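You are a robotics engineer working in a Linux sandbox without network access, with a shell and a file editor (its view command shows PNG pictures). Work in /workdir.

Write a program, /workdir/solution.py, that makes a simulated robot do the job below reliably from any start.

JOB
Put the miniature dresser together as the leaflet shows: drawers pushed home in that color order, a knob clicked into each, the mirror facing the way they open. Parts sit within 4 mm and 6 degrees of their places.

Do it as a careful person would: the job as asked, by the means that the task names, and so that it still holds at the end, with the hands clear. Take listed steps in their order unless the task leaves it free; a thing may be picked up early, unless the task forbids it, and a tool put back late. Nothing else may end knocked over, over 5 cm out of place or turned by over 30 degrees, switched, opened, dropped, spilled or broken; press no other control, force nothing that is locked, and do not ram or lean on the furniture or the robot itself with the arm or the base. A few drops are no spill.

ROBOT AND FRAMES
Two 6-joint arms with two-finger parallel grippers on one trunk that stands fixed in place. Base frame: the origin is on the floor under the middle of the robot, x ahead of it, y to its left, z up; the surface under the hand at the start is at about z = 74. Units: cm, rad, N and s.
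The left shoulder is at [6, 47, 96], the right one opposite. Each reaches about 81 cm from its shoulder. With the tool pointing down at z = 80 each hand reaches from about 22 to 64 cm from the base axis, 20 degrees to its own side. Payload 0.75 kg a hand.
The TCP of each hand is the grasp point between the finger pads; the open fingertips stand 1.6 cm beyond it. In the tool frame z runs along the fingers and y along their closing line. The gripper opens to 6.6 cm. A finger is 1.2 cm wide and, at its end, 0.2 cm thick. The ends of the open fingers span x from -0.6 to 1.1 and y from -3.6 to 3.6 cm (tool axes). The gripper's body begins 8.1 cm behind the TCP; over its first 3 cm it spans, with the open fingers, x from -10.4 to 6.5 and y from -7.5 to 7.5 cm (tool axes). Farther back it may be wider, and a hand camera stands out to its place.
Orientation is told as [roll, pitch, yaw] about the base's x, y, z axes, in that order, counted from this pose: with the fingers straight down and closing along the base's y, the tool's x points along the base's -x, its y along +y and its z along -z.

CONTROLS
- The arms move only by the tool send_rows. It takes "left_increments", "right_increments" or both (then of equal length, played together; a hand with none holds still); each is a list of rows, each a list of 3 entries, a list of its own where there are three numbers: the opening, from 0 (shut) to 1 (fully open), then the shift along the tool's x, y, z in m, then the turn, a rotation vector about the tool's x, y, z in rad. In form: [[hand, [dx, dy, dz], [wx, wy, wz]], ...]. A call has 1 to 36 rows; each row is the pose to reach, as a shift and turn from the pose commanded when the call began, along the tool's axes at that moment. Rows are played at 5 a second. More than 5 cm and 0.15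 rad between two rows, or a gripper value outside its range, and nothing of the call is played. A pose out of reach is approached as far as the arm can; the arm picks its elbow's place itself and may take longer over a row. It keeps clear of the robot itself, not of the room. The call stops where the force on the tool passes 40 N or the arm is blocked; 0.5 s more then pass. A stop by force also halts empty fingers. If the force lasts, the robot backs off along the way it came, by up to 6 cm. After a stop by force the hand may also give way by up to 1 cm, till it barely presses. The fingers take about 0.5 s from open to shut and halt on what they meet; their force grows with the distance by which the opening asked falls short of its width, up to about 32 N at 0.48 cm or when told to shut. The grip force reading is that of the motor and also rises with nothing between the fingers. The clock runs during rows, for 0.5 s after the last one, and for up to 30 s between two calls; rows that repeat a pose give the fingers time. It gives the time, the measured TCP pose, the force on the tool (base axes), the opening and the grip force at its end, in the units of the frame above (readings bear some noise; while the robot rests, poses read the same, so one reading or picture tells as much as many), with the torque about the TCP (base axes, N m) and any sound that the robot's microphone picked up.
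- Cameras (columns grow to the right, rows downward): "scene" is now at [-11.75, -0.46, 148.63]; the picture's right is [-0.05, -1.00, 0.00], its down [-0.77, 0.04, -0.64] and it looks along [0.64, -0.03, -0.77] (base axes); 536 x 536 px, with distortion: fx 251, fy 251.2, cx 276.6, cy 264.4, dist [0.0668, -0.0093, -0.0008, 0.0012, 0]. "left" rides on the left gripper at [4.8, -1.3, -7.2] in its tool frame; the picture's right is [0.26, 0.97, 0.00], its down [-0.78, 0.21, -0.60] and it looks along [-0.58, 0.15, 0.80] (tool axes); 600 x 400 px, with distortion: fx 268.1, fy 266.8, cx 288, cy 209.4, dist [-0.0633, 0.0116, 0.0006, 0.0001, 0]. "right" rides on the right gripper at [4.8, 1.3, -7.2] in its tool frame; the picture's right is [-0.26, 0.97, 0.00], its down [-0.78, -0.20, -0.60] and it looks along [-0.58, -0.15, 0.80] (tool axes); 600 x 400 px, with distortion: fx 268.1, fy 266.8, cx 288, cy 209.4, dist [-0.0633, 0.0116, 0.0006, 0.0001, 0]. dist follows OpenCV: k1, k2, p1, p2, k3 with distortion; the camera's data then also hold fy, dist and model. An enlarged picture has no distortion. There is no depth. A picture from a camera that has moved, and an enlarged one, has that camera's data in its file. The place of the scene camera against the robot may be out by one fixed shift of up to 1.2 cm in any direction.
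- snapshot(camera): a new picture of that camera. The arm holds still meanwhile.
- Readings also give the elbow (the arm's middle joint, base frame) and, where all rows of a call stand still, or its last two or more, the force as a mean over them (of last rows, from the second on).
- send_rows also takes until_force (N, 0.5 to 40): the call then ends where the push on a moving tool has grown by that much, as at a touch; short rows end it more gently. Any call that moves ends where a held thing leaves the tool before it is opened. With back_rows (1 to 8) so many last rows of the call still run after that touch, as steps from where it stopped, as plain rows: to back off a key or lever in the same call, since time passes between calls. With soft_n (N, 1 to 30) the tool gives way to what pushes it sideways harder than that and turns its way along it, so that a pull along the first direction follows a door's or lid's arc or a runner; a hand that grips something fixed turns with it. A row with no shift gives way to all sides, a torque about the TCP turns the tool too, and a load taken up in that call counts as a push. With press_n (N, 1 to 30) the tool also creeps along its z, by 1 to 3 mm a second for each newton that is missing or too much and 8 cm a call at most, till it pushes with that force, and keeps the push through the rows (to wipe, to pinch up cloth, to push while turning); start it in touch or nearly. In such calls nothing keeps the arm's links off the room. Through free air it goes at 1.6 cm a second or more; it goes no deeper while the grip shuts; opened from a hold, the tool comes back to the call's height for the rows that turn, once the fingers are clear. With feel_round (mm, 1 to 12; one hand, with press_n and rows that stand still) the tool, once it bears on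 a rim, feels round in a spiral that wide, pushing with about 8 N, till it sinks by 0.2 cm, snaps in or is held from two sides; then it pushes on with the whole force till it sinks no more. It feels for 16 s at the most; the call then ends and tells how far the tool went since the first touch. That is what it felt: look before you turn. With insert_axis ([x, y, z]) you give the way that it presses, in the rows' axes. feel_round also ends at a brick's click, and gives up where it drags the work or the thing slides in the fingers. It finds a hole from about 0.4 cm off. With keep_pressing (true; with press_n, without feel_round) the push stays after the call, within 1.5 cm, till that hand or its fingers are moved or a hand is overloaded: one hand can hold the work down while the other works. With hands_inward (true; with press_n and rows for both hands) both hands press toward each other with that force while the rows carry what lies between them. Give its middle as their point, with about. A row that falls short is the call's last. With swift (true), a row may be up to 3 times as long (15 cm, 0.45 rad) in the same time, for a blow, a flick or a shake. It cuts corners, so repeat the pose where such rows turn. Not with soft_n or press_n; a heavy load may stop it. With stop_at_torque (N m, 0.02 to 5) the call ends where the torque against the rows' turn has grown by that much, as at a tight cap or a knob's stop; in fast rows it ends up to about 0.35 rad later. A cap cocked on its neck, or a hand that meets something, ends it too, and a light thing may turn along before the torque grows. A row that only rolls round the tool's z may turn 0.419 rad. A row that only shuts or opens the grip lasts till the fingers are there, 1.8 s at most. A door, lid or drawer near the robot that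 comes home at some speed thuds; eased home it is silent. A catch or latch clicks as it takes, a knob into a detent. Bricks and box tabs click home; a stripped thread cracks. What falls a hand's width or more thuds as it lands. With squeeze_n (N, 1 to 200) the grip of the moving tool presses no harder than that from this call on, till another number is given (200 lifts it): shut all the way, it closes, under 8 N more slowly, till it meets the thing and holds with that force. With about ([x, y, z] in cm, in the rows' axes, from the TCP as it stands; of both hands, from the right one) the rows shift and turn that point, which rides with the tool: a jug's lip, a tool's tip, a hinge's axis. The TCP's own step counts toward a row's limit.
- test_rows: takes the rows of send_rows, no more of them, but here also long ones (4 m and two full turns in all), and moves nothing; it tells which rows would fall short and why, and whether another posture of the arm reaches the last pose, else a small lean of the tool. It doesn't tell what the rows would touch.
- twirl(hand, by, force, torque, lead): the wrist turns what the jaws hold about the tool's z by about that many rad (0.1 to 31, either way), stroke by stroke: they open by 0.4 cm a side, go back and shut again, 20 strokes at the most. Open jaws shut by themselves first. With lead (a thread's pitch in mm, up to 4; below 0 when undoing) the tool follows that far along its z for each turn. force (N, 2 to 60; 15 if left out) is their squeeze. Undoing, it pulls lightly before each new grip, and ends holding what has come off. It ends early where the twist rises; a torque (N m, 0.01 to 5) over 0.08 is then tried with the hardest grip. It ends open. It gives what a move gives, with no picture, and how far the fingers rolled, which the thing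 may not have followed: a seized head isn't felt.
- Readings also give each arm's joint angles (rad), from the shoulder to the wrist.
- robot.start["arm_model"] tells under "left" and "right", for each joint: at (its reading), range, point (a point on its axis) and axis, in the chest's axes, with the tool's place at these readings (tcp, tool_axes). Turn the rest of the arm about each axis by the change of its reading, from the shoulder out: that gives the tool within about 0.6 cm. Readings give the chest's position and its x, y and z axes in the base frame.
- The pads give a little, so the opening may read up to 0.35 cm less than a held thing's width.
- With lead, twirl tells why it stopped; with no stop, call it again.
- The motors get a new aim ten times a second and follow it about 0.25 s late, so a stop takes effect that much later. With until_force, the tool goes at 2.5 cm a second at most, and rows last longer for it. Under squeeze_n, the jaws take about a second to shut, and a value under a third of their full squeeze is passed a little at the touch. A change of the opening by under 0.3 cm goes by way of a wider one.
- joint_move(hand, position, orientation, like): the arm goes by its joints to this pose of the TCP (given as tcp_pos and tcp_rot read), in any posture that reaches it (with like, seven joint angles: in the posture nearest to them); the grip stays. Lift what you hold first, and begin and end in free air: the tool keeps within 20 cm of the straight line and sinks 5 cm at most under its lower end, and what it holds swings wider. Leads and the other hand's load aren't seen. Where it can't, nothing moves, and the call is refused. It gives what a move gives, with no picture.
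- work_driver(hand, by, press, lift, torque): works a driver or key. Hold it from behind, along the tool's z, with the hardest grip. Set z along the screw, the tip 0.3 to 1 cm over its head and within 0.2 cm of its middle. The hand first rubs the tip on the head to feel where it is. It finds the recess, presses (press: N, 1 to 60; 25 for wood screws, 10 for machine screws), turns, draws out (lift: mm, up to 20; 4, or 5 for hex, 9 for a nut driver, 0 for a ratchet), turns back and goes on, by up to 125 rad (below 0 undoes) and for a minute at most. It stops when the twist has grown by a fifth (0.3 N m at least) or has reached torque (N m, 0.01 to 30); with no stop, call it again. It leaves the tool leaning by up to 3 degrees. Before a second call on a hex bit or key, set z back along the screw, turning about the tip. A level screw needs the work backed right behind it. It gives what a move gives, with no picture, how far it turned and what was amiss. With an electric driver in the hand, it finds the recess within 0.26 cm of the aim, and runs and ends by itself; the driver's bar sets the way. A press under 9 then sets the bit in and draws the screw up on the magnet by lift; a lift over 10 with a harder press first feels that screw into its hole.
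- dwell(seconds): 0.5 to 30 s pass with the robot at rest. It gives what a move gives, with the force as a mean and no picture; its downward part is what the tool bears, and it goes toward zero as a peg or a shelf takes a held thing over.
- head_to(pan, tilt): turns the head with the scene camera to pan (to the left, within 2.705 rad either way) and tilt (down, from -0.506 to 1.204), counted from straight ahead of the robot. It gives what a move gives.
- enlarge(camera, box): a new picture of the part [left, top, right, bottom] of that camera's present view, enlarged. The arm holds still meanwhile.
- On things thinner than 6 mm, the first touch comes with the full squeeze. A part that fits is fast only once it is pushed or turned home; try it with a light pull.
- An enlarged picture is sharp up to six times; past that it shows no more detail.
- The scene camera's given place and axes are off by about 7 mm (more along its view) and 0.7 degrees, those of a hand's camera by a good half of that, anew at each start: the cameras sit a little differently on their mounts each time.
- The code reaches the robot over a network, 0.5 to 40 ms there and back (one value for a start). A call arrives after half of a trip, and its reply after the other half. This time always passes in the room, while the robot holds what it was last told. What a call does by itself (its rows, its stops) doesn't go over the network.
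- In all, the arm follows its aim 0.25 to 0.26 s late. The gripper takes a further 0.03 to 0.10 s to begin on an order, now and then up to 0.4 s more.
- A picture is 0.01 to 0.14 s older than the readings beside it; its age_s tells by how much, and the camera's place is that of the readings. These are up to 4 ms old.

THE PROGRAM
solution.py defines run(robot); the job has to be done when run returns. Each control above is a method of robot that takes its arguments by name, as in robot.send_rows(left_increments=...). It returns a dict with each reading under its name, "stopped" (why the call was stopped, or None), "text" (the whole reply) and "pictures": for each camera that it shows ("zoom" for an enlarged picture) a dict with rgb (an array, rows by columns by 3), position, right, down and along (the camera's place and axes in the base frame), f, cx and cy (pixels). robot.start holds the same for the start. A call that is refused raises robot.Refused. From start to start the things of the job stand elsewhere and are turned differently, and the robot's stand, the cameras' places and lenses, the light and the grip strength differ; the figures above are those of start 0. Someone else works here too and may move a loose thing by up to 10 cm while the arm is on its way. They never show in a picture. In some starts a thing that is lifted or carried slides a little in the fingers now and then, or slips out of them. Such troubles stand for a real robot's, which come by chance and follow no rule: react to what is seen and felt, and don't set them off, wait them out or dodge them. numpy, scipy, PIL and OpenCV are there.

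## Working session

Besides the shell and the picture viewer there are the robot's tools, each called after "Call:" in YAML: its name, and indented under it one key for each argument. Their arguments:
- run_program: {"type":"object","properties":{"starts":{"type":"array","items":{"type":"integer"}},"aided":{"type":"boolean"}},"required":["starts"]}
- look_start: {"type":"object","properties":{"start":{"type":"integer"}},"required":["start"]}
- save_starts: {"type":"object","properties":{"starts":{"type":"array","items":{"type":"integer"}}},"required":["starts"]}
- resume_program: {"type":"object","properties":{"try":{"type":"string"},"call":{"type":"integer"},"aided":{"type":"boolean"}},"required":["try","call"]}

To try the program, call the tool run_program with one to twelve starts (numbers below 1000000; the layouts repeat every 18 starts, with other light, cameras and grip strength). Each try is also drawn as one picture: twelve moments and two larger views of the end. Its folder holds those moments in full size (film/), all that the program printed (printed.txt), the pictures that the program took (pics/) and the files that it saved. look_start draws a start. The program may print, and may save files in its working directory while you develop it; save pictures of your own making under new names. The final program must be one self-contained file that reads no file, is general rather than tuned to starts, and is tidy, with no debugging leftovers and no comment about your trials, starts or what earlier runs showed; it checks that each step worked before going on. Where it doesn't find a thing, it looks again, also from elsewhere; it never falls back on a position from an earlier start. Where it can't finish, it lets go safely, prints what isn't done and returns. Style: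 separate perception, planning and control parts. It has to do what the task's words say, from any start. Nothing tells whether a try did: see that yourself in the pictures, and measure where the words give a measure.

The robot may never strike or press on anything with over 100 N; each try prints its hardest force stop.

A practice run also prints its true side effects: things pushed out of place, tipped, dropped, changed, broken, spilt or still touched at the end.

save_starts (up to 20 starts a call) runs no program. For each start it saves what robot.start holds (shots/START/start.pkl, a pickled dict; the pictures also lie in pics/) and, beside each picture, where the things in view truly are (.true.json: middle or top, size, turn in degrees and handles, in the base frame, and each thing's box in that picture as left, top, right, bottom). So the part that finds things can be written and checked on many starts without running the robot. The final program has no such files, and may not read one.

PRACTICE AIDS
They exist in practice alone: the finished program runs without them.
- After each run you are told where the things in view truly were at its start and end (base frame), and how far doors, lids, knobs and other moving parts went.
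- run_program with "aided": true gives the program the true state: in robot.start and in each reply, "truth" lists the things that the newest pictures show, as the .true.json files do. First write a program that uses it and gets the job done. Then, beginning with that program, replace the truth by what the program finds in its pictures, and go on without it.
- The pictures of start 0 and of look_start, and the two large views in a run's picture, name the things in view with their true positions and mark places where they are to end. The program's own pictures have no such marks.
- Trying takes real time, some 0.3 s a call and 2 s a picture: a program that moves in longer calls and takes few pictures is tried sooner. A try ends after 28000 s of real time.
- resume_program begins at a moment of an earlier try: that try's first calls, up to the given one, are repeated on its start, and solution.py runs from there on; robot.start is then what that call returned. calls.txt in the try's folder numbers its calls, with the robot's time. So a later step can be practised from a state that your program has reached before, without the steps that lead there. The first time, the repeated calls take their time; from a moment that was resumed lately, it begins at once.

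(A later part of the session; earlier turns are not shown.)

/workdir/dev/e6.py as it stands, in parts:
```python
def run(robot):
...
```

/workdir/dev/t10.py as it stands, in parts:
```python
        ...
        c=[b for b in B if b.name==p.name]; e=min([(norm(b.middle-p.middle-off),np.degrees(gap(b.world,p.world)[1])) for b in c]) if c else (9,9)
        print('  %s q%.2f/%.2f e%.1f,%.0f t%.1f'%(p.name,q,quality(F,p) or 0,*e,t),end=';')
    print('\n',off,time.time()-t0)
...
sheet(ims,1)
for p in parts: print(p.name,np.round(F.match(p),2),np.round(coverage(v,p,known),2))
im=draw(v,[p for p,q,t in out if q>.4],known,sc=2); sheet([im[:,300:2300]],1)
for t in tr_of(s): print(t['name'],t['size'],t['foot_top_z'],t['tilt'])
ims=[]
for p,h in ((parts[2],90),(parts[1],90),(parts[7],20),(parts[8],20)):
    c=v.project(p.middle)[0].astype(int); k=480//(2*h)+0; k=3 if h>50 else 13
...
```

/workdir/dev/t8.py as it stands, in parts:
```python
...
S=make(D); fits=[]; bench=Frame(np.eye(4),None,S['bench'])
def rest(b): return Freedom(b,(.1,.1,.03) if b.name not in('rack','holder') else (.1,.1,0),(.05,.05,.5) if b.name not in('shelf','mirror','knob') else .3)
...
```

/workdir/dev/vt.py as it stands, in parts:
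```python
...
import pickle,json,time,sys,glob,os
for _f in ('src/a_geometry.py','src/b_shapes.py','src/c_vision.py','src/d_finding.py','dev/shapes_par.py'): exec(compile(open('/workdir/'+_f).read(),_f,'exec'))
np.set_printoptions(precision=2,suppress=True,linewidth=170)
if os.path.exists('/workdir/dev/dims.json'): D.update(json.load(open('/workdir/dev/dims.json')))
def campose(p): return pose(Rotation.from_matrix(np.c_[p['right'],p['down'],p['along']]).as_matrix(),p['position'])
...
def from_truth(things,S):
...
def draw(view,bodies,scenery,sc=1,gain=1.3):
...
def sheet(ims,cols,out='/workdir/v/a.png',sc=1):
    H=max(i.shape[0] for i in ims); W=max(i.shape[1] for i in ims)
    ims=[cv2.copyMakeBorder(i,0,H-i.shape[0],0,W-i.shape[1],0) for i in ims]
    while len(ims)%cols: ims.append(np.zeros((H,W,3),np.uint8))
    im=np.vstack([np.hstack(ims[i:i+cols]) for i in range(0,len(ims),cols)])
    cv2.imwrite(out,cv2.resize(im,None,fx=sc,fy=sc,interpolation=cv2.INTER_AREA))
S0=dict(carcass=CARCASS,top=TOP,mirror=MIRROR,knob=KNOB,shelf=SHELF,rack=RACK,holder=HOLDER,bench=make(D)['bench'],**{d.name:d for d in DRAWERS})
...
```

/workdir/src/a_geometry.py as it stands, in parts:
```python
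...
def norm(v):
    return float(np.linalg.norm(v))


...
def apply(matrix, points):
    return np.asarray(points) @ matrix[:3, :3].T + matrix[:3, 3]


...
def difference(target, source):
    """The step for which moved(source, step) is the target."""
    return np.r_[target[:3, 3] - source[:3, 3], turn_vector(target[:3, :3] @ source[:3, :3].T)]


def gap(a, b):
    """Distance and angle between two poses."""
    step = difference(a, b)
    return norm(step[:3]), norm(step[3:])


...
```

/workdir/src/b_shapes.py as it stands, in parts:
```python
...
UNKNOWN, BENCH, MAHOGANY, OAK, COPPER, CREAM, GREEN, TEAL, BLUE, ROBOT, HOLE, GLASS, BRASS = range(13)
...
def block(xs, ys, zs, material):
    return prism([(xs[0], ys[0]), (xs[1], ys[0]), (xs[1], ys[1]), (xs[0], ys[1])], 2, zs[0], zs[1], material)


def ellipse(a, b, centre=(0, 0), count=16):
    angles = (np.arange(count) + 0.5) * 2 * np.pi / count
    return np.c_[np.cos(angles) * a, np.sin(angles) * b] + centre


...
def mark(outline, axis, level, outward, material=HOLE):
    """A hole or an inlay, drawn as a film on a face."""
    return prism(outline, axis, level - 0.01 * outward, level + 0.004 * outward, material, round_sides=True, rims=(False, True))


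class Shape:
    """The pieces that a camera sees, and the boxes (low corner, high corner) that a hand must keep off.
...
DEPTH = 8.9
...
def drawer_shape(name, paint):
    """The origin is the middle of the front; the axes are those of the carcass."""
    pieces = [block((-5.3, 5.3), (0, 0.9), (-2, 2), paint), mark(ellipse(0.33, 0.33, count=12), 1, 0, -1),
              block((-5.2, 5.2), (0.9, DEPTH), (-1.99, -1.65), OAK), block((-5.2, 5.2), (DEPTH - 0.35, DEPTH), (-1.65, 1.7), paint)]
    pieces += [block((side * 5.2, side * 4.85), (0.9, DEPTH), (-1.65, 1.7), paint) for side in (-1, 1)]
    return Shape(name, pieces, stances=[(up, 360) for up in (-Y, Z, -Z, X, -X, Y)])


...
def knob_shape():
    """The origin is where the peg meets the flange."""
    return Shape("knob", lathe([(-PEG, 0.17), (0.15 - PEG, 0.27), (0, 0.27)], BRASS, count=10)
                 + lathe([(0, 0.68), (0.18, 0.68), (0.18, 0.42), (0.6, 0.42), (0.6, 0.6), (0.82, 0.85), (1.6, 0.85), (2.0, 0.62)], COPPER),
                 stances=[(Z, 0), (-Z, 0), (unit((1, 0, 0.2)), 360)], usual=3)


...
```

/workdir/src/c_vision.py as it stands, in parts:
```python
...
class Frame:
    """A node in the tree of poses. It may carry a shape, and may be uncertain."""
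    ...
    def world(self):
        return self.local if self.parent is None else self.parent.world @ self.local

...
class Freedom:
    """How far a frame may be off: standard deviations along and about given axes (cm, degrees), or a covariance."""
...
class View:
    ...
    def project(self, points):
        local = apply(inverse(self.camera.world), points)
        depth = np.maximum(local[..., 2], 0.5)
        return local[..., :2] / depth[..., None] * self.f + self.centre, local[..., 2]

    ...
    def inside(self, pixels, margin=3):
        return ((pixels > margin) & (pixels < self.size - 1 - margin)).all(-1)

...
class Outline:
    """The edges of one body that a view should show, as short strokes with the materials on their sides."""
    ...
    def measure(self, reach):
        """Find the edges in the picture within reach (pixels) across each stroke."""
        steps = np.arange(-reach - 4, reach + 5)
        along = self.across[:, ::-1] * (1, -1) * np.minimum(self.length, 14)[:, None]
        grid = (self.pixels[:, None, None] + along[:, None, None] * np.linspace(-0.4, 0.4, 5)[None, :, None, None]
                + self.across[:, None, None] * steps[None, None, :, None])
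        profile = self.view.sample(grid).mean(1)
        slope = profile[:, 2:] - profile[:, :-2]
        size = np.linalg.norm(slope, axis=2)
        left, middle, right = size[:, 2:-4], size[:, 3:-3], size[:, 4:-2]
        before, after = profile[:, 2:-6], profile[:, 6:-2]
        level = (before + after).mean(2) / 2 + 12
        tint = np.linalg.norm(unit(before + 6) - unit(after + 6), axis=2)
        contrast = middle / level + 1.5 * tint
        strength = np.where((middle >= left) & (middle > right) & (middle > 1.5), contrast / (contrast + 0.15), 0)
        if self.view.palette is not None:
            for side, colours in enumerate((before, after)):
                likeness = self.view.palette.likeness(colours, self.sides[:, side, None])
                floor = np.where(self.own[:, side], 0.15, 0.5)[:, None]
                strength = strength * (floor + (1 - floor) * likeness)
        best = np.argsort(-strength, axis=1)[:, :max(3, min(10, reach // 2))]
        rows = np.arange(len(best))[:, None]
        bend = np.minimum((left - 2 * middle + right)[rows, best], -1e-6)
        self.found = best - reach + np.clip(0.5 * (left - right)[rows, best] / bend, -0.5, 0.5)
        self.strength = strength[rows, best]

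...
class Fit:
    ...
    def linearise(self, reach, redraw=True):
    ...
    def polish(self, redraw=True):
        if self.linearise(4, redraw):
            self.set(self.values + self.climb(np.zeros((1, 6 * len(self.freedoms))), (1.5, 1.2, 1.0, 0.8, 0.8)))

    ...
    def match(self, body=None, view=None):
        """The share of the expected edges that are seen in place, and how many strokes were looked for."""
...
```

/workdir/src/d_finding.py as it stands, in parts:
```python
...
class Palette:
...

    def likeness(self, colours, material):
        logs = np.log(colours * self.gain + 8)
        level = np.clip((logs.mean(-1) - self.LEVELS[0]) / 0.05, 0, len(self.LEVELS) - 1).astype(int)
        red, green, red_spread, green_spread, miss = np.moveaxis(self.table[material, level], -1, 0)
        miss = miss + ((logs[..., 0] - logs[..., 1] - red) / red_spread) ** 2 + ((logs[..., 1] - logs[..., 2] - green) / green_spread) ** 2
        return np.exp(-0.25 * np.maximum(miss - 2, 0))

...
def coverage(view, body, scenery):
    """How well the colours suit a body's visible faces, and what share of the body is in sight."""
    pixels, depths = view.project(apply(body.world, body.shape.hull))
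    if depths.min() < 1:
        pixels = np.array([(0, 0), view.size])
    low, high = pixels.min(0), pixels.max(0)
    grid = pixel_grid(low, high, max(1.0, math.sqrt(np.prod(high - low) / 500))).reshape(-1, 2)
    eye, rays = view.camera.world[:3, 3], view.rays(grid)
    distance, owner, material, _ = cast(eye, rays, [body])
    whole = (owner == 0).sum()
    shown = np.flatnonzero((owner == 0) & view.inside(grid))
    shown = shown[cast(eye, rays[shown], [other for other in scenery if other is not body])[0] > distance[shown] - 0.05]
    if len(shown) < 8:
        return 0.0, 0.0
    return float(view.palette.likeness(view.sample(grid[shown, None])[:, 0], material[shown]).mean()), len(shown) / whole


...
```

View /workdir/v/a.png

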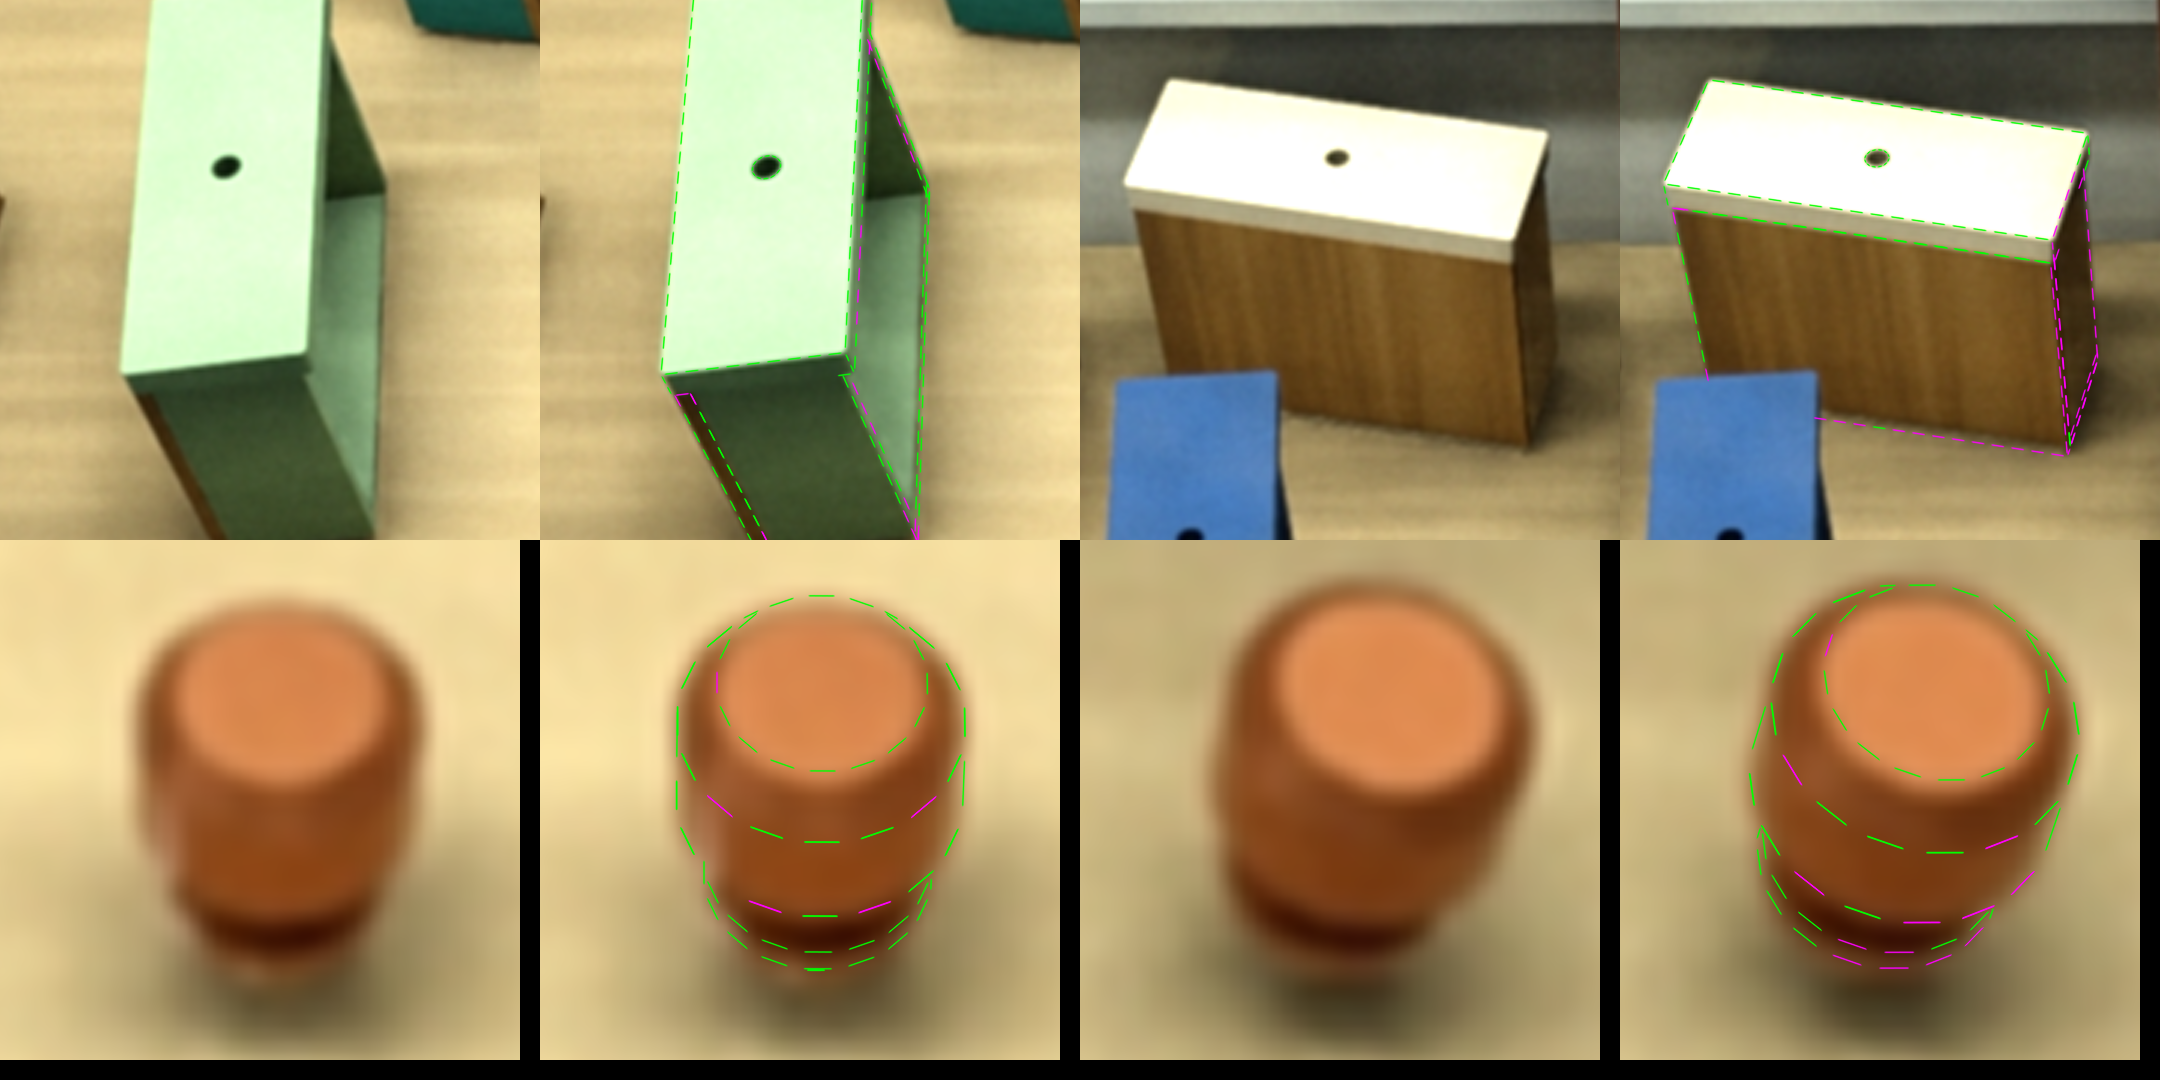

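```bash
cd /workdir; cat dev/shapes_par.py dev/t8.py; cat dev/dims.json | tr -d '\n ' | sed 's/\([0-9]\.[0-9][0-9]\)[0-9]*/\1/g'
```

```text
D=dict(base_lo=2.8,base_hi=3.6,wall_top=22.5,wall_out=6.3,wall_mid=5.85,wall_in=5.4,front=-4.7,back_in=4.3,back_out=4.7,g0=8.2,pitch=4.75,gw=.65,
 dow_x=5.85,dow_f=-2.8,dow_b=2.8,dow_r=.28,dow_h=.5,dow_t=.15,leg_x=5.6,leg_y=4.0,l0=.45,l1=.55,l2=.38,l3=.75,l4=.5,l5=.65,lz1=.3,lz2=.7,lz3=1.8,lz4=2.3,base_r=.4,
 sh_c=.3,sh_t=.5,sh_w=11.5,sh_d=8.9,
 dr_w=10.6,dr_h=4.0,dr_f=.6,dr_bw=10.2,dr_lo=-1.9,dr_hi=1.7,dr_fl=.3,dr_t=.3,dr_hole=.33,dr_hz=0.,
 tp_t=.7,tp_r=.4,tp_hx=5.85,tp_hf=-2.8,tp_hb=2.8,tp_hr=.33,bs_w=3.5,bs_d=1.1,bs_y=1.2,bs_r=.5,sl_w=1.7,sl_d=.32,sl_y=1.2,tp_h=2.4,
 mi_a=2.9,mi_b=3.2,mi_t=.4,mi_ga=2.4,mi_gb=2.7,mi_sw=2.,mi_s0=1.2,mi_s1=2.2,mi_tw=1.5,mi_tt=.2,mi_st=.35,
 k_peg=.8,k_pr=.27,k_pt=.17,k_fr=.7,k_fh=.2,k_nr=.42,k_n1=.65,k_h0=.9,k_h1=1.7,k_tr=.58,k_hr=.85,k_br=.6,
 rk_x=10.35,rk_y=6.65,rk_h=1.4,rk_c=0.,hd_w=4.2,hd_h=1.1,hd_p=2.5,hd_r=.36)
def make(D):
    d=type('d',(),D); S={}
    P=[prism(rounded(6.7,5.1,d.base_r),2,d.base_lo,d.base_hi,MAHOGANY),block((-d.wall_out,d.wall_out),(d.back_in,d.back_out),(d.base_hi,d.wall_top),OAK)]
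    cuts=[d.base_hi]+[d.g0+k*d.pitch+s*d.gw/2 for k in range(3) for s in (-1,1)]+[d.wall_top]
    for s in (-1,1):
        P.append(block((s*d.wall_mid,s*d.wall_out),(d.front,d.back_in),(d.base_hi,d.wall_top),MAHOGANY))
        for k in range(4): 
            lo,hi=cuts[2*k:2*k+2]; o=[(d.back_in,lo),(d.back_in,hi)]+([(d.front+d.fl_d,hi),(d.front,hi-d.fl_w)] if k<3 else [(d.front,hi)])+([(d.front,lo+d.fl_w),(d.front+d.fl_d,lo)] if k else [(d.front,lo)])
            P.append(prism(o,0,s*d.wall_in,s*d.wall_mid,MAHOGANY))
        for y in (d.dow_f,d.dow_b): P+=lathe([(d.wall_top,d.dow_r),(d.wall_top+d.dow_h,d.dow_r),(d.tot,d.dow_t)],OAK,(s*d.dow_x,y),10)
        for y in (-d.leg_y,d.leg_y): P+=lathe([(0,d.l0),(d.lz1,d.l1),(d.lz2,d.l2),(d.lz3,d.l3),(d.lz4,d.l4),(d.base_lo,d.l5)],MAHOGANY,(s*d.leg_x,y),10)
    S['carcass']=Shape('carcass',P)
    S['shelf']=Shape('shelf',[prism(rounded(d.sh_w/2,d.sh_d/2,d.sh_c,steps=1),2,-d.sh_t/2,d.sh_t/2,OAK)])
    for name,m in (('cream',CREAM),('green',GREEN),('teal',TEAL),('blue',BLUE)):
        w=d.dr_bw/2; fl=d.dr_lo+d.dr_fl
        P=[block((-d.dr_w/2,d.dr_w/2),(0,d.dr_f),(-d.dr_h/2,d.dr_h/2),m),mark(ellipse(d.dr_hole,d.dr_hole,(0,d.dr_hz),12),1,0,-1),
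           block((-w,w),(d.dr_f,8.9),(d.dr_lo,fl),OAK),block((-w,w),(8.9-d.dr_t,8.9),(fl,d.dr_hi),m)]
        P+=[block((s*w,s*(w-d.dr_t)),(d.dr_f,8.9),(fl,d.dr_hi),m) for s in (-1,1)]
        S[name]=Shape(name,P)
    P=[prism(rounded(7,5.45,d.tp_r),2,0,d.tp_t,MAHOGANY),prism(rounded(d.bs_w,d.bs_d,d.bs_r,(0,d.bs_y)),2,d.tp_t,d.tp_h,MAHOGANY),mark(rounded(d.sl_w,d.sl_d,d.sl_d*.95,(0,d.sl_y)),2,d.tp_h,1)]
    P+=[mark(ellipse(d.tp_hr,d.tp_hr,(s*d.tp_hx,y),12),2,d.tp_t,1) for s in (-1,1) for y in (d.tp_hf,d.tp_hb)]
    S['top']=Shape('top',P)
    c=(0,8.1-d.mi_b)
    S['mirror']=Shape('mirror',[prism(ellipse(d.mi_a,d.mi_b,c,32),1,-d.mi_t,d.mi_t,COPPER),mark(ellipse(d.mi_ga,d.mi_gb,c,32),1,-d.mi_t,-1,GLASS),
        block((-d.mi_sw,d.mi_sw),(-d.mi_st,d.mi_st),(d.mi_s0,d.mi_s1),COPPER),block((-d.mi_tw,d.mi_tw),(-d.mi_tt,d.mi_tt),(0,d.mi_s0),COPPER)])
    t=2.8-d.k_peg
    S['knob']=Shape('knob',lathe([(-d.k_peg,d.k_pt),(-d.k_peg+.15,d.k_pr),(0,d.k_pr)],BRASS,count=10)+lathe([(0,d.k_fr),(d.k_fh,d.k_fr),(d.k_fh,d.k_nr),(d.k_n1,d.k_nr),(d.k_n1,d.k_br),(d.k_h0,d.k_hr),(d.k_h1,d.k_hr),(t,d.k_tr)],COPPER))
    S['rack']=Shape('rack',[block((-d.rk_x+d.rk_c,d.rk_x+d.rk_c),(-d.rk_y,d.rk_y),(0,d.rk_h),OAK)])
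    S['holder']=Shape('holder',[block((-d.hd_w,d.hd_w),(-d.hd_w,d.hd_w),(0,d.hd_h),OAK)]+[mark(ellipse(d.hd_r,d.hd_r,(a*d.hd_p,b*d.hd_p),12),2,d.hd_h,1) for a in (-1,1) for b in (-1,1)])
    S['bench']=Shape('bench',[block((0,90),(-90,90),(70,74),BENCH)])
    return S
exec(open('/workdir/dev/vt.py').read())
S=make(D); fits=[]; bench=Frame(np.eye(4),None,S['bench'])
def rest(b): return Freedom(b,(.1,.1,.03) if b.name not in('rack','holder') else (.1,.1,0),(.05,.05,.5) if b.name not in('shelf','mirror','knob') else .3)
def handview(p,B,hand=True):
    cam=Frame(campose(p)); v=View(p,cam); sc=B+[bench]; piv=cam.world[:3,3]+cam.world[:3,2]*8
    F=Fit([v],B,[Freedom(cam,.8,3,pivot=piv)],sc).locate(v,v.f*.14,int(np.clip(v.f/120,3,8)),5,(30,16,8))
    F=Fit([v],B,[Freedom(cam,.8,3,pivot=piv)],sc).run((12,6))
    return v,F
for s in (1,2,5,8):
    d=pickle.load(open(f'runs/006_start{s}/survey.pkl','rb')); B=from_truth(tr_of(s),S); sc=B+[bench]
    cam=Frame(campose(d['full'])); V=[View(p,cam) for p in d['tiles']]
    Fit(V,B,[Freedom(cam,1,.7)],sc).run((40,20,8)); fr=[Freedom(cam,.5,.5)]
    if s==1:
        for r in pickle.load(open('dev/handerr.pkl','rb')):
            if r['start']==1:
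                c=Frame(r['true']@r['mount']); V.append(View(r['pic'],c)); fr.append(Freedom(c,.3,.5))
        for f in ['003_start1/pics/0%02d_zoom'%k for k in (9,10,11)]+['005_start1/pics/0%02d_zoom'%k for k in (8,9,13,14,18,22)]:
            v,F=handview(loadpic(f'runs/{f}.png'),B)
            if F.match()[0]>.6: V.append(v); fr.append(Freedom(v.camera,.5,1))
    fits.append(Fit(V,B,fr+[rest(b) for b in B],sc))
d=pickle.load(open('runs/009_start1/log.pkl','rb')); B=[b for b in from_truth(d['truth'] if isinstance(d['truth'],list) else d['truth']['things'],S) if b.name=='carcass']; V=[]; fr=[]
for p in d['pics']:
    v,F=handview(p,B)
    if F.match()[0]>.55: V.append(v); fr.append(Freedom(v.camera,.5,1))
fits.append(Fit(V,B,fr,B+[bench]))
pickle.dump([[(v.camera.world) for v in F.views] for F in fits],open('dev/tmp.pkl','wb'))
keys=[k for k in D if k not in ('sh_w','sh_d','dr_w','dr_h','tp_h','mi_a','k_hr','mi_tw','mi_tt','mi_s0','rk_c','k_peg','k_pr','k_pt','k_br','tot')]
for it in range(6):
    t=time.time(); sd=dims_step(fits,D,keys,reach=5,blurs=(2.,) if it<3 else (1.2,)); print(it,np.array([F.match()[0] for F in fits]))
print('  '.join('%s %.3f(%d)'%(k,D[k],sd[k]*1000) for k in keys))
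json.dump(D,open('dev/dims.json','w'))
vs=[(v,F) for F in (fits[0],fits[-1]) for v in F.views if v.f>400 and v.size[0]==600]
sheet([draw(v,F.bodies,F.scenery,1.5,1.8) for v,F in [vs[k] for k in (0,2,-4,-3,-2,-1)]],2)
{"base_lo":3.57,"base_hi":4.25,"wall_top":22.56,"wall_out":6.29,"wall_mid":5.81,"wall_in":5.42,"front":-4.72,"back_in":4.26,"back_out":4.78,"g0":8.81,"pitch":4.69,"gw":0.63,"dow_x":5.87,"dow_f":-2.82,"dow_b":2.88,"dow_r":0.30,"dow_h":0.40,"dow_t":0.13,"leg_x":5.60,"leg_y":4.15,"l0":0.60,"l1":0.74,"l2":0.50,"l3":0.91,"l4":0.63,"l5":0.89,"lz1":0.36,"lz2":0.78,"lz3":2.15,"lz4":2.87,"base_r":0.28,"sh_c":0.22,"sh_t":0.48,"sh_w":11.5,"sh_d":8.9,"dr_w":10.6,"dr_h":4.0,"dr_f":0.90,"dr_bw":10.38,"dr_lo":-1.98,"dr_hi":1.68,"dr_fl":0.34,"dr_t":0.34,"dr_hole":0.32,"dr_hz":0.00,"tp_t":0.78,"tp_r":0.49,"tp_hx":5.85,"tp_hf":-2.85,"tp_hb":2.83,"tp_hr":0.33,"bs_w":3.48,"bs_d":1.15,"bs_y":1.14,"bs_r":0.42,"sl_w":1.66,"sl_d":0.31,"sl_y":1.15,"tp_h":2.4,"mi_a":2.9,"mi_b":3.47,"mi_t":0.35,"mi_ga":2.28,"mi_gb":2.81,"mi_sw":2.00,"mi_s0":1.2,"mi_s1":1.90,"mi_tw":1.5,"mi_tt":0.2,"mi_st":0.35,"k_peg":0.8,"k_pr":0.27,"k_pt":0.17,"k_fr":0.64,"k_fh":0.01,"k_nr":0.31,"k_n1":0.64,"k_h0":0.79,"k_h1":1.47,"k_tr":0.65,"k_hr":0.85,"k_br":0.6,"rk_x":10.47,"rk_y":6.60,"rk_h":1.59,"rk_c":0.0,"hd_w":4.18,"hd_h":1.19,"hd_p":2.50,"hd_r":0.34,"fl_w":-0.00,"fl_d":0.66,"tot":23.35}
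```

```bash
cd /workdir; sed -i 's/(d.dr_f,8.9)/(d.dr_f,d.dr_d)/g; s/(8.9-d.dr_t,8.9)/(d.dr_d-d.dr_t,d.dr_d)/; s/t=2.8-d.k_peg/t=d.k_top/' dev/shapes_par.py
python - <<'E'
import json
D=json.load(open('/workdir/dev/dims.json')); D.update(dr_d=8.75,k_top=1.95,k_fh=.15,k_nr=.4); json.dump(D,open('/workdir/dev/dims.json','w'))
s=open('/workdir/dev/t8.py').read()
s=s.replace("keys=[k for k in D if k not in","keys=[k for k in D if k[:2] in ('dr','k_') and k not in").replace("def rest(b):","def from_truth(t,S,f=from_truth):\n    B=f(t,S0)\n    for b in B: b.shape=S[b.name]\n    return B\ndef rest(b):").replace("range(6)","range(4)")
s=s[:s.index('vs=[(v,F)')]+'''
F=fits[0]; ims=[]
for name in ('cream','green','blue','knob'):
    c=[]
    for v in F.views[4:]:
        for b in F.bodies:
            if b.name==name:
                p,z=v.project(apply(b.world,b.shape.hull))
                if v.inside(p).all() and z.min()>0: c.append((np.ptp(p,axis=0).max()*Outline(v,b,F.scenery).weight.sum()**.3,v,b,p))
    for _,v,b,p in sorted(c,key=lambda e:-e[0])[:2]:
        h=int(np.ptp(p,axis=0).max()*.6); k=max(1,int(220/h)); m=(p.mean(0)*k).astype(int); im=draw(v,[b],F.scenery,k,1.6); im=np.pad(im,((300,300),(300,300),(0,0))); ims.append(im[m[1]+80:m[1]+520,m[0]+80:m[0]+520])
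sheet(ims,4)
'''
open('/workdir/dev/t8.py','w').write(s)
E
python dev/t8.py
```

```text
0 [0.79 0.91 0.91 0.93 0.82]
1 [0.79 0.91 0.91 0.92 0.82]
2 [0.79 0.91 0.91 0.93 0.82]
3 [0.79 0.91 0.91 0.92 0.82]
dr_f 0.903(6)  dr_bw 10.383(10)  dr_lo -1.993(6)  dr_hi 1.693(8)  dr_fl 0.346(11)  dr_t 0.281(13)  dr_hole 0.325(11)  dr_hz 0.004(16)  k_fr 0.643(17)  k_fh 0.024(43)  k_nr 0.350(83)  k_n1 0.646(149)  k_h0 0.782(30)  k_h1 1.432(45)  k_tr 0.655(11)  dr_d 8.760(14)  k_top 1.964(31)
```

View /workdir/v/a.png

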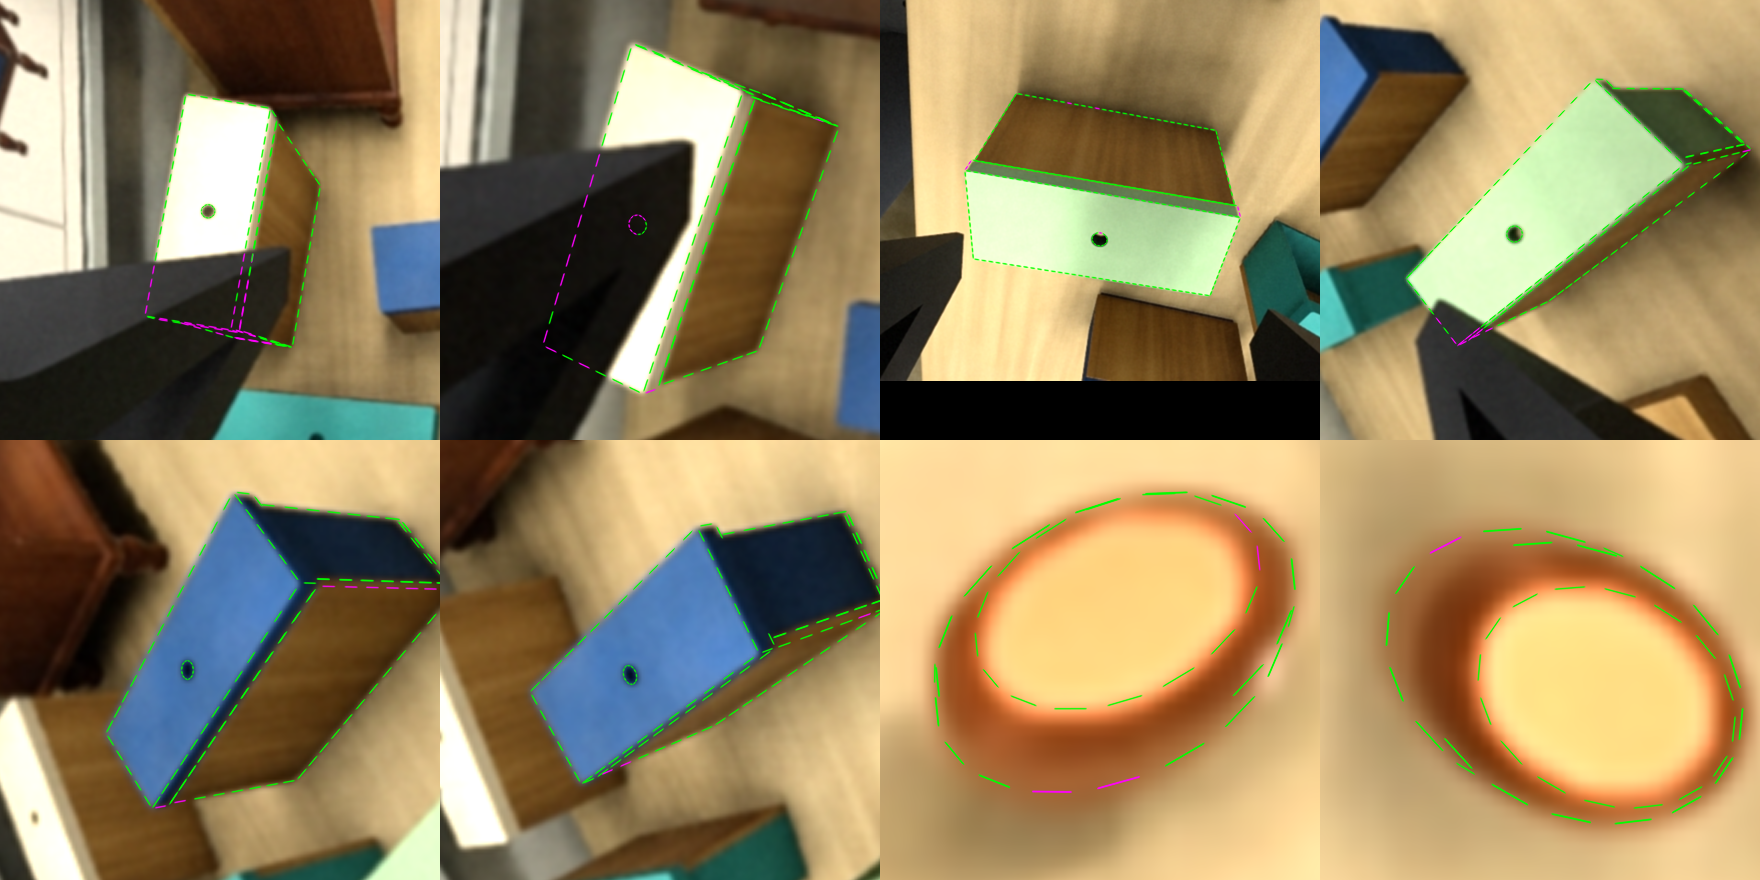

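```bash
cd /workdir; python - <<'E'
s=open('src/b_shapes.py').read()
old=s[s.index("    pieces = [block((-5.3, 5.3), (0, 0.9)"):s.index("    return Shape(name, pieces, stances")]
new='''    end = DEPTH - 0.15
    pieces = [block((-5.3, 5.3), (0, 0.9), (-2, 2), paint), mark(ellipse(0.33, 0.33, count=12), 1, 0, -1),
              block((-5.2, 5.2), (0.9, end), (-1.99, -1.65), OAK), block((-5.2, 5.2), (end - 0.3, end), (-1.65, 1.7), paint),
              block((-4, 4), (end, DEPTH), (-1, 1), paint)]
    pieces += [block((side * 5.2, side * 4.9), (0.9, end), (-1.65, 1.7), paint) for side in (-1, 1)]
'''
s=s.replace(old,new)
s=s.replace("[(0, 0.68), (0.18, 0.68), (0.18, 0.42), (0.6, 0.42), (0.6, 0.6), (0.82, 0.85), (1.6, 0.85), (2.0, 0.62)]","[(0, 0.64), (0.12, 0.64), (0.12, 0.38), (0.6, 0.38), (0.6, 0.6), (0.8, 0.85), (1.45, 0.85), (1.95, 0.65)]")
open('src/b_shapes.py','w').write(s)
s=open('dev/t10.py').read()
s=s[:s.index('for p in parts: print(p.name')]
open('dev/t10.py','w').write(s)
open('dev/t10b.py','w').write(s+'''
for p in parts: print(p.name,np.round(F.match(p),2),np.round(coverage(v,p,known),2))
pal=v.palette; v.palette=None; F.linearise(4); print([round(F.match(p)[0],2) for p in parts]); F.polish();F.polish();  print([round(F.match(p)[0],2) for p in parts]); F.run((8,));print([round(F.match(p)[0],2) for p in parts]); print(difference(cam.world,campose(d['full']))*[1,1,1,57,57,57])
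cam=Frame(campose(d['full'])); v.camera=cam; sc=B+[known[0]]; F=Fit([v],B,[Freedom(cam,1,.7)],sc).run((40,20,8));print(difference(cam.world,campose(d['full']))*[1,1,1,57,57,57],[(b.name,round(F.match(b)[0],2)) for b in B])
''')
E
python dev/t10b.py 1
```

```text
1 rack [ 44.59 -18.97  77.  ] 0.84
  carcass q0.62/0.63 e0.2,0 t2.9;  cream q0.59/0.62 e0.4,1 t1.0;  green q0.70/0.70 e0.5,0 t0.3;  teal q0.66/0.66 e0.5,1 t1.1;  blue q0.66/0.63 e0.3,0 t1.2;  top q0.83/0.82 e0.1,1 t0.4;  holder q0.89/0.90 e0.2,1 t0.1;  knob q0.71/0.71 e0.2,36 t1.0;  knob q0.58/0.58 e0.3,156 t1.0;  knob q0.58/0.57 e0.2,127 t0.5;  knob q0.46/0.00 e0.3,108 t0.5;
 [-0.42  0.67  0.01] 10.496153593063354
carcass [  0.67 253.62] [0.89 0.96]
cream [  0.65 135.67] [0.9  0.97]
green [  0.75 143.12] [0.89 1.  ]
teal [  0.71 126.02] [0.89 1.  ]
blue [  0.67 135.89] [0.89 1.  ]
top [  0.86 119.28] [0.91 0.99]
holder [ 0.92 83.96] [0.96 1.  ]
knob [ 0.81 26.43] [0.78 1.  ]
knob [ 0.71 27.11] [0.68 1.  ]
knob [ 0.67 26.  ] [0.73 1.  ]
knob [0. 0.] [0.64 1.  ]
[np.float64(0.84), np.float64(0.89), np.float64(0.84), np.float64(0.93), np.float64(0.87), np.float64(0.97), np.float64(0.97), np.float64(0.92), np.float64(0.89), np.float64(0.91), 0.0]
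[np.float64(0.85), np.float64(0.89), np.float64(0.86), np.float64(0.94), np.float64(0.89), np.float64(0.97), np.float64(0.98), np.float64(0.92), np.float64(0.89), np.float64(0.92), 0.0]
[np.float64(0.85), np.float64(0.89), np.float64(0.86), np.float64(0.94), np.float64(0.89), np.float64(0.97), np.float64(0.98), np.float64(0.92), np.float64(0.89), np.float64(0.92), 0.0]
[-0.32  0.01  0.71 -0.02 -0.29 -0.01]
[-0.52  1.11  0.58  0.04 -0.32 -0.56] [('carcass', np.float64(0.8)), ('shelf', np.float64(0.91)), ('shelf', np.float64(0.94)), ('shelf', np.float64(0.95)), ('top', np.float64(0.94)), ('mirror', np.float64(0.89)), ('rack', np.float64(0.9)), ('holder', np.float64(0.94)), ('blue', np.float64(0.87)), ('teal', np.float64(0.9)), ('green', np.float64(0.82)), ('cream', np.float64(0.87)), ('knob', np.float64(0.79)), ('knob', np.float64(0.85)), ('knob', np.float64(0.84)), ('knob', np.float64(0.89))]
```

```bash
cd /workdir; python - <<'E'
s=open('src/c_vision.py').read()
s=s.replace("self.view.palette.likeness(colours, self.sides[:, side, None])","self.view.palette.likeness(colours, self.sides[:, side, None], 2.5)")
open('src/c_vision.py','w').write(s)
s=open('src/d_finding.py').read()
s=s.replace("def likeness(self, colours, material):","def likeness(self, colours, material, tolerance=1.0):").replace("np.maximum(miss - 2, 0))","np.maximum(miss / tolerance ** 2 - 2, 0))")
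s=s.replace("[:, 0], material[shown]).mean())","[:, 0], material[shown], 1.4).mean())")
open('src/d_finding.py','w').write(s)
s=open('dev/t10.py').read()
s=s.replace("ims=[]\nfor s","""ims=[]
LOGQ=[]; _q=quality
def quality(f,b):
    r=_q(f,b); LOGQ.append((b,b.world.copy(),r or 0)); return r
for s""")
s=s.replace("        print('  %s q%.2f/%.2f e%.1f,%.0f t%.1f'%(p.name,q,quality(F,p) or 0,*e,t),end=';')","""        def same(w): return norm(apply(w,p.shape.centre)-p.middle)<1 and (gap(w,p.world)[1]<.2 or p.shape is HOLDER or (p.shape is KNOB and w[:3,2]@p.world[:3,2]>.8))
        alt=max([r for b,w,r in LOGQ if b is p and not same(w) and (p.shape is not KNOB or norm(apply(w,p.shape.centre)-p.middle)<2.5)]+[0])
        if p.shape is KNOB: e=(e[0],np.degrees(np.arccos(p.world[2,2].clip(-1,1))))
        print(' %s %.2f/%.2f e%.1f,%.0f'%(p.name[:3],q,alt,*e),end=';')""")
open('dev/t10.py','w').write(s)
E
(python dev/t10.py 0 1 2 3 4 > /tmp/a.txt &  python dev/t10.py 5 6 7 8 > /tmp/b.txt; wait); cat /tmp/a.txt /tmp/b.txt
```

```text
0 rack [ 44.65 -19.97  77.  ] 0.91
 car 0.80/0.64 e0.1,0; cre 0.66/0.46 e0.1,0; gre 0.74/0.49 e0.3,0; tea 0.83/0.49 e0.2,0; blu 0.79/0.57 e0.2,0; top 0.94/0.84 e0.2,0; hol 0.89/0.39 e0.1,0; kno 0.84/0.64 e0.1,0; kno 0.77/0.59 e0.1,0; kno 0.00/0.00 e86.9,0; kno 0.00/0.00 e86.9,0;
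 [0.47 1.03 0.  ] 7.191465616226196
1 rack [ 44.59 -18.97  77.  ] 0.91
 car 0.80/0.54 e0.3,0; cre 0.66/0.42 e0.4,1; gre 0.83/0.45 e0.4,0; tea 0.86/0.43 e0.5,1; blu 0.80/0.42 e0.3,0; top 0.94/0.82 e0.1,1; hol 0.95/0.29 e0.2,1; kno 0.84/0.62 e0.2,0; kno 0.80/0.62 e0.3,0; kno 0.85/0.62 e0.2,0; kno 0.74/0.62 e0.3,0;
 [-0.42  0.69  0.  ] 8.856466054916382
2 rack [ 45.03 -28.34  77.  ] 0.91
 car 0.85/0.61 e0.1,0; cre 0.85/0.54 e0.1,0; gre 0.71/0.51 e0.1,1; tea 0.77/0.48 e0.1,0; blu 0.86/0.41 e0.1,1; top 0.97/0.87 e0.1,0; hol 0.96/0.34 e0.1,0; kno 0.82/0.66 e0.0,0; kno 0.79/0.62 e0.0,0; kno 0.82/0.69 e0.1,0; kno 0.00/0.00 e84.3,0;
 [ 0.15 -0.32  0.01] 6.020609378814697
3 rack [ 50.39 -25.32  77.  ] 0.9
 car 0.63/0.48 e0.2,1; cre 0.30/0.29 e29.8,3; gre 0.78/0.47 e0.5,1; tea 0.91/0.85 e0.4,1; blu 0.73/0.56 e0.5,1; top 0.94/0.87 e0.4,1; hol 0.88/0.33 e0.3,1; kno 0.83/0.64 e0.3,0; kno 0.78/0.63 e0.2,0; kno 0.71/0.59 e0.1,0; kno 0.00/0.00 e84.3,0;
 [0.27 1.9  0.  ] 8.407970190048218
4 rack [45.65 -9.77 77.  ] 0.89
 car 0.30/0.28 e10.9,11; cre 0.93/0.83 e0.2,0; gre 0.86/0.46 e0.4,0; tea 0.59/0.37 e0.3,0; blu 0.80/0.42 e0.3,1; top 0.94/0.82 e0.2,0; hol 0.93/0.46 e0.2,0; kno 0.84/0.61 e0.2,0; kno 0.83/0.62 e0.3,0; kno 0.86/0.72 e0.1,0; kno 0.00/0.00 e80.7,0;
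 [ 1.79 -0.01  0.  ] 6.585575819015503
5 rack [ 46.05 -12.97  77.  ] 0.9
 car 0.69/0.42 e0.1,1; cre 0.81/0.46 e0.1,0; gre 0.88/0.47 e0.2,0; tea 0.84/0.46 e0.3,0; blu 0.80/0.51 e0.2,1; top 0.91/0.81 e0.1,1; hol 0.94/0.34 e0.1,0; kno 0.84/0.63 e0.2,0; kno 0.82/0.65 e0.1,0; kno 0.54/0.53 e11.0,79; kno 0.54/0.53 e11.0,79;
 [-0.3   0.09  0.  ] 7.895866632461548
6 rack [ 44.86 -17.21  77.  ] 0.93
 car 0.78/0.55 e0.1,0; cre 0.95/0.46 e0.1,0; gre 0.87/0.44 e0.1,0; tea 0.91/0.42 e0.1,1; blu 0.86/0.41 e0.1,0; top 0.96/0.86 e0.1,0; hol 0.90/0.33 e0.1,0; kno 0.83/0.68 e0.1,0; kno 0.79/0.63 e0.1,0; kno 0.74/0.66 e0.1,0; kno 0.82/0.75 e0.1,0;
 [ 0.32 -0.57  0.  ] 6.068596124649048
7 rack [ 43.55 -19.28  77.  ] 0.9
 car 0.83/0.52 e0.1,0; cre 0.89/0.40 e0.1,1; gre 0.90/0.43 e0.2,0; tea 0.80/0.42 e0.2,1; blu 0.82/0.44 e0.2,0; top 0.93/0.81 e0.1,0; hol 0.94/0.31 e0.1,0; kno 0.80/0.65 e0.1,0; kno 0.73/0.61 e0.1,0; kno 0.73/0.66 e0.2,180; kno 0.79/0.74 e0.0,0;
 [1.65 0.21 0.  ] 6.2796711921691895
8 rack [ 42.93 -17.29  77.  ] 0.92
 car 0.87/0.55 e0.2,1; cre 0.90/0.42 e0.5,1; gre 0.86/0.43 e0.4,1; tea 0.90/0.47 e0.5,1; blu 0.85/0.42 e0.3,0; top 0.89/0.80 e0.1,0; hol 0.96/0.34 e0.1,0; kno 0.82/0.64 e0.2,0; kno 0.88/0.69 e0.1,0; kno 0.84/0.65 e0.1,0; kno 0.82/0.63 e0.2,0;
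 [ 1.01 -0.7   0.01] 8.018347024917603
```

```bash
cd /workdir; python dev/t10.py 3 4 5 >/dev/null; python - <<'E'
import cv2
im=cv2.imread('/workdir/v/a.png'); cv2.imwrite('/workdir/v/a.png',im[:,150:])
E
```

```text
(no output)
```

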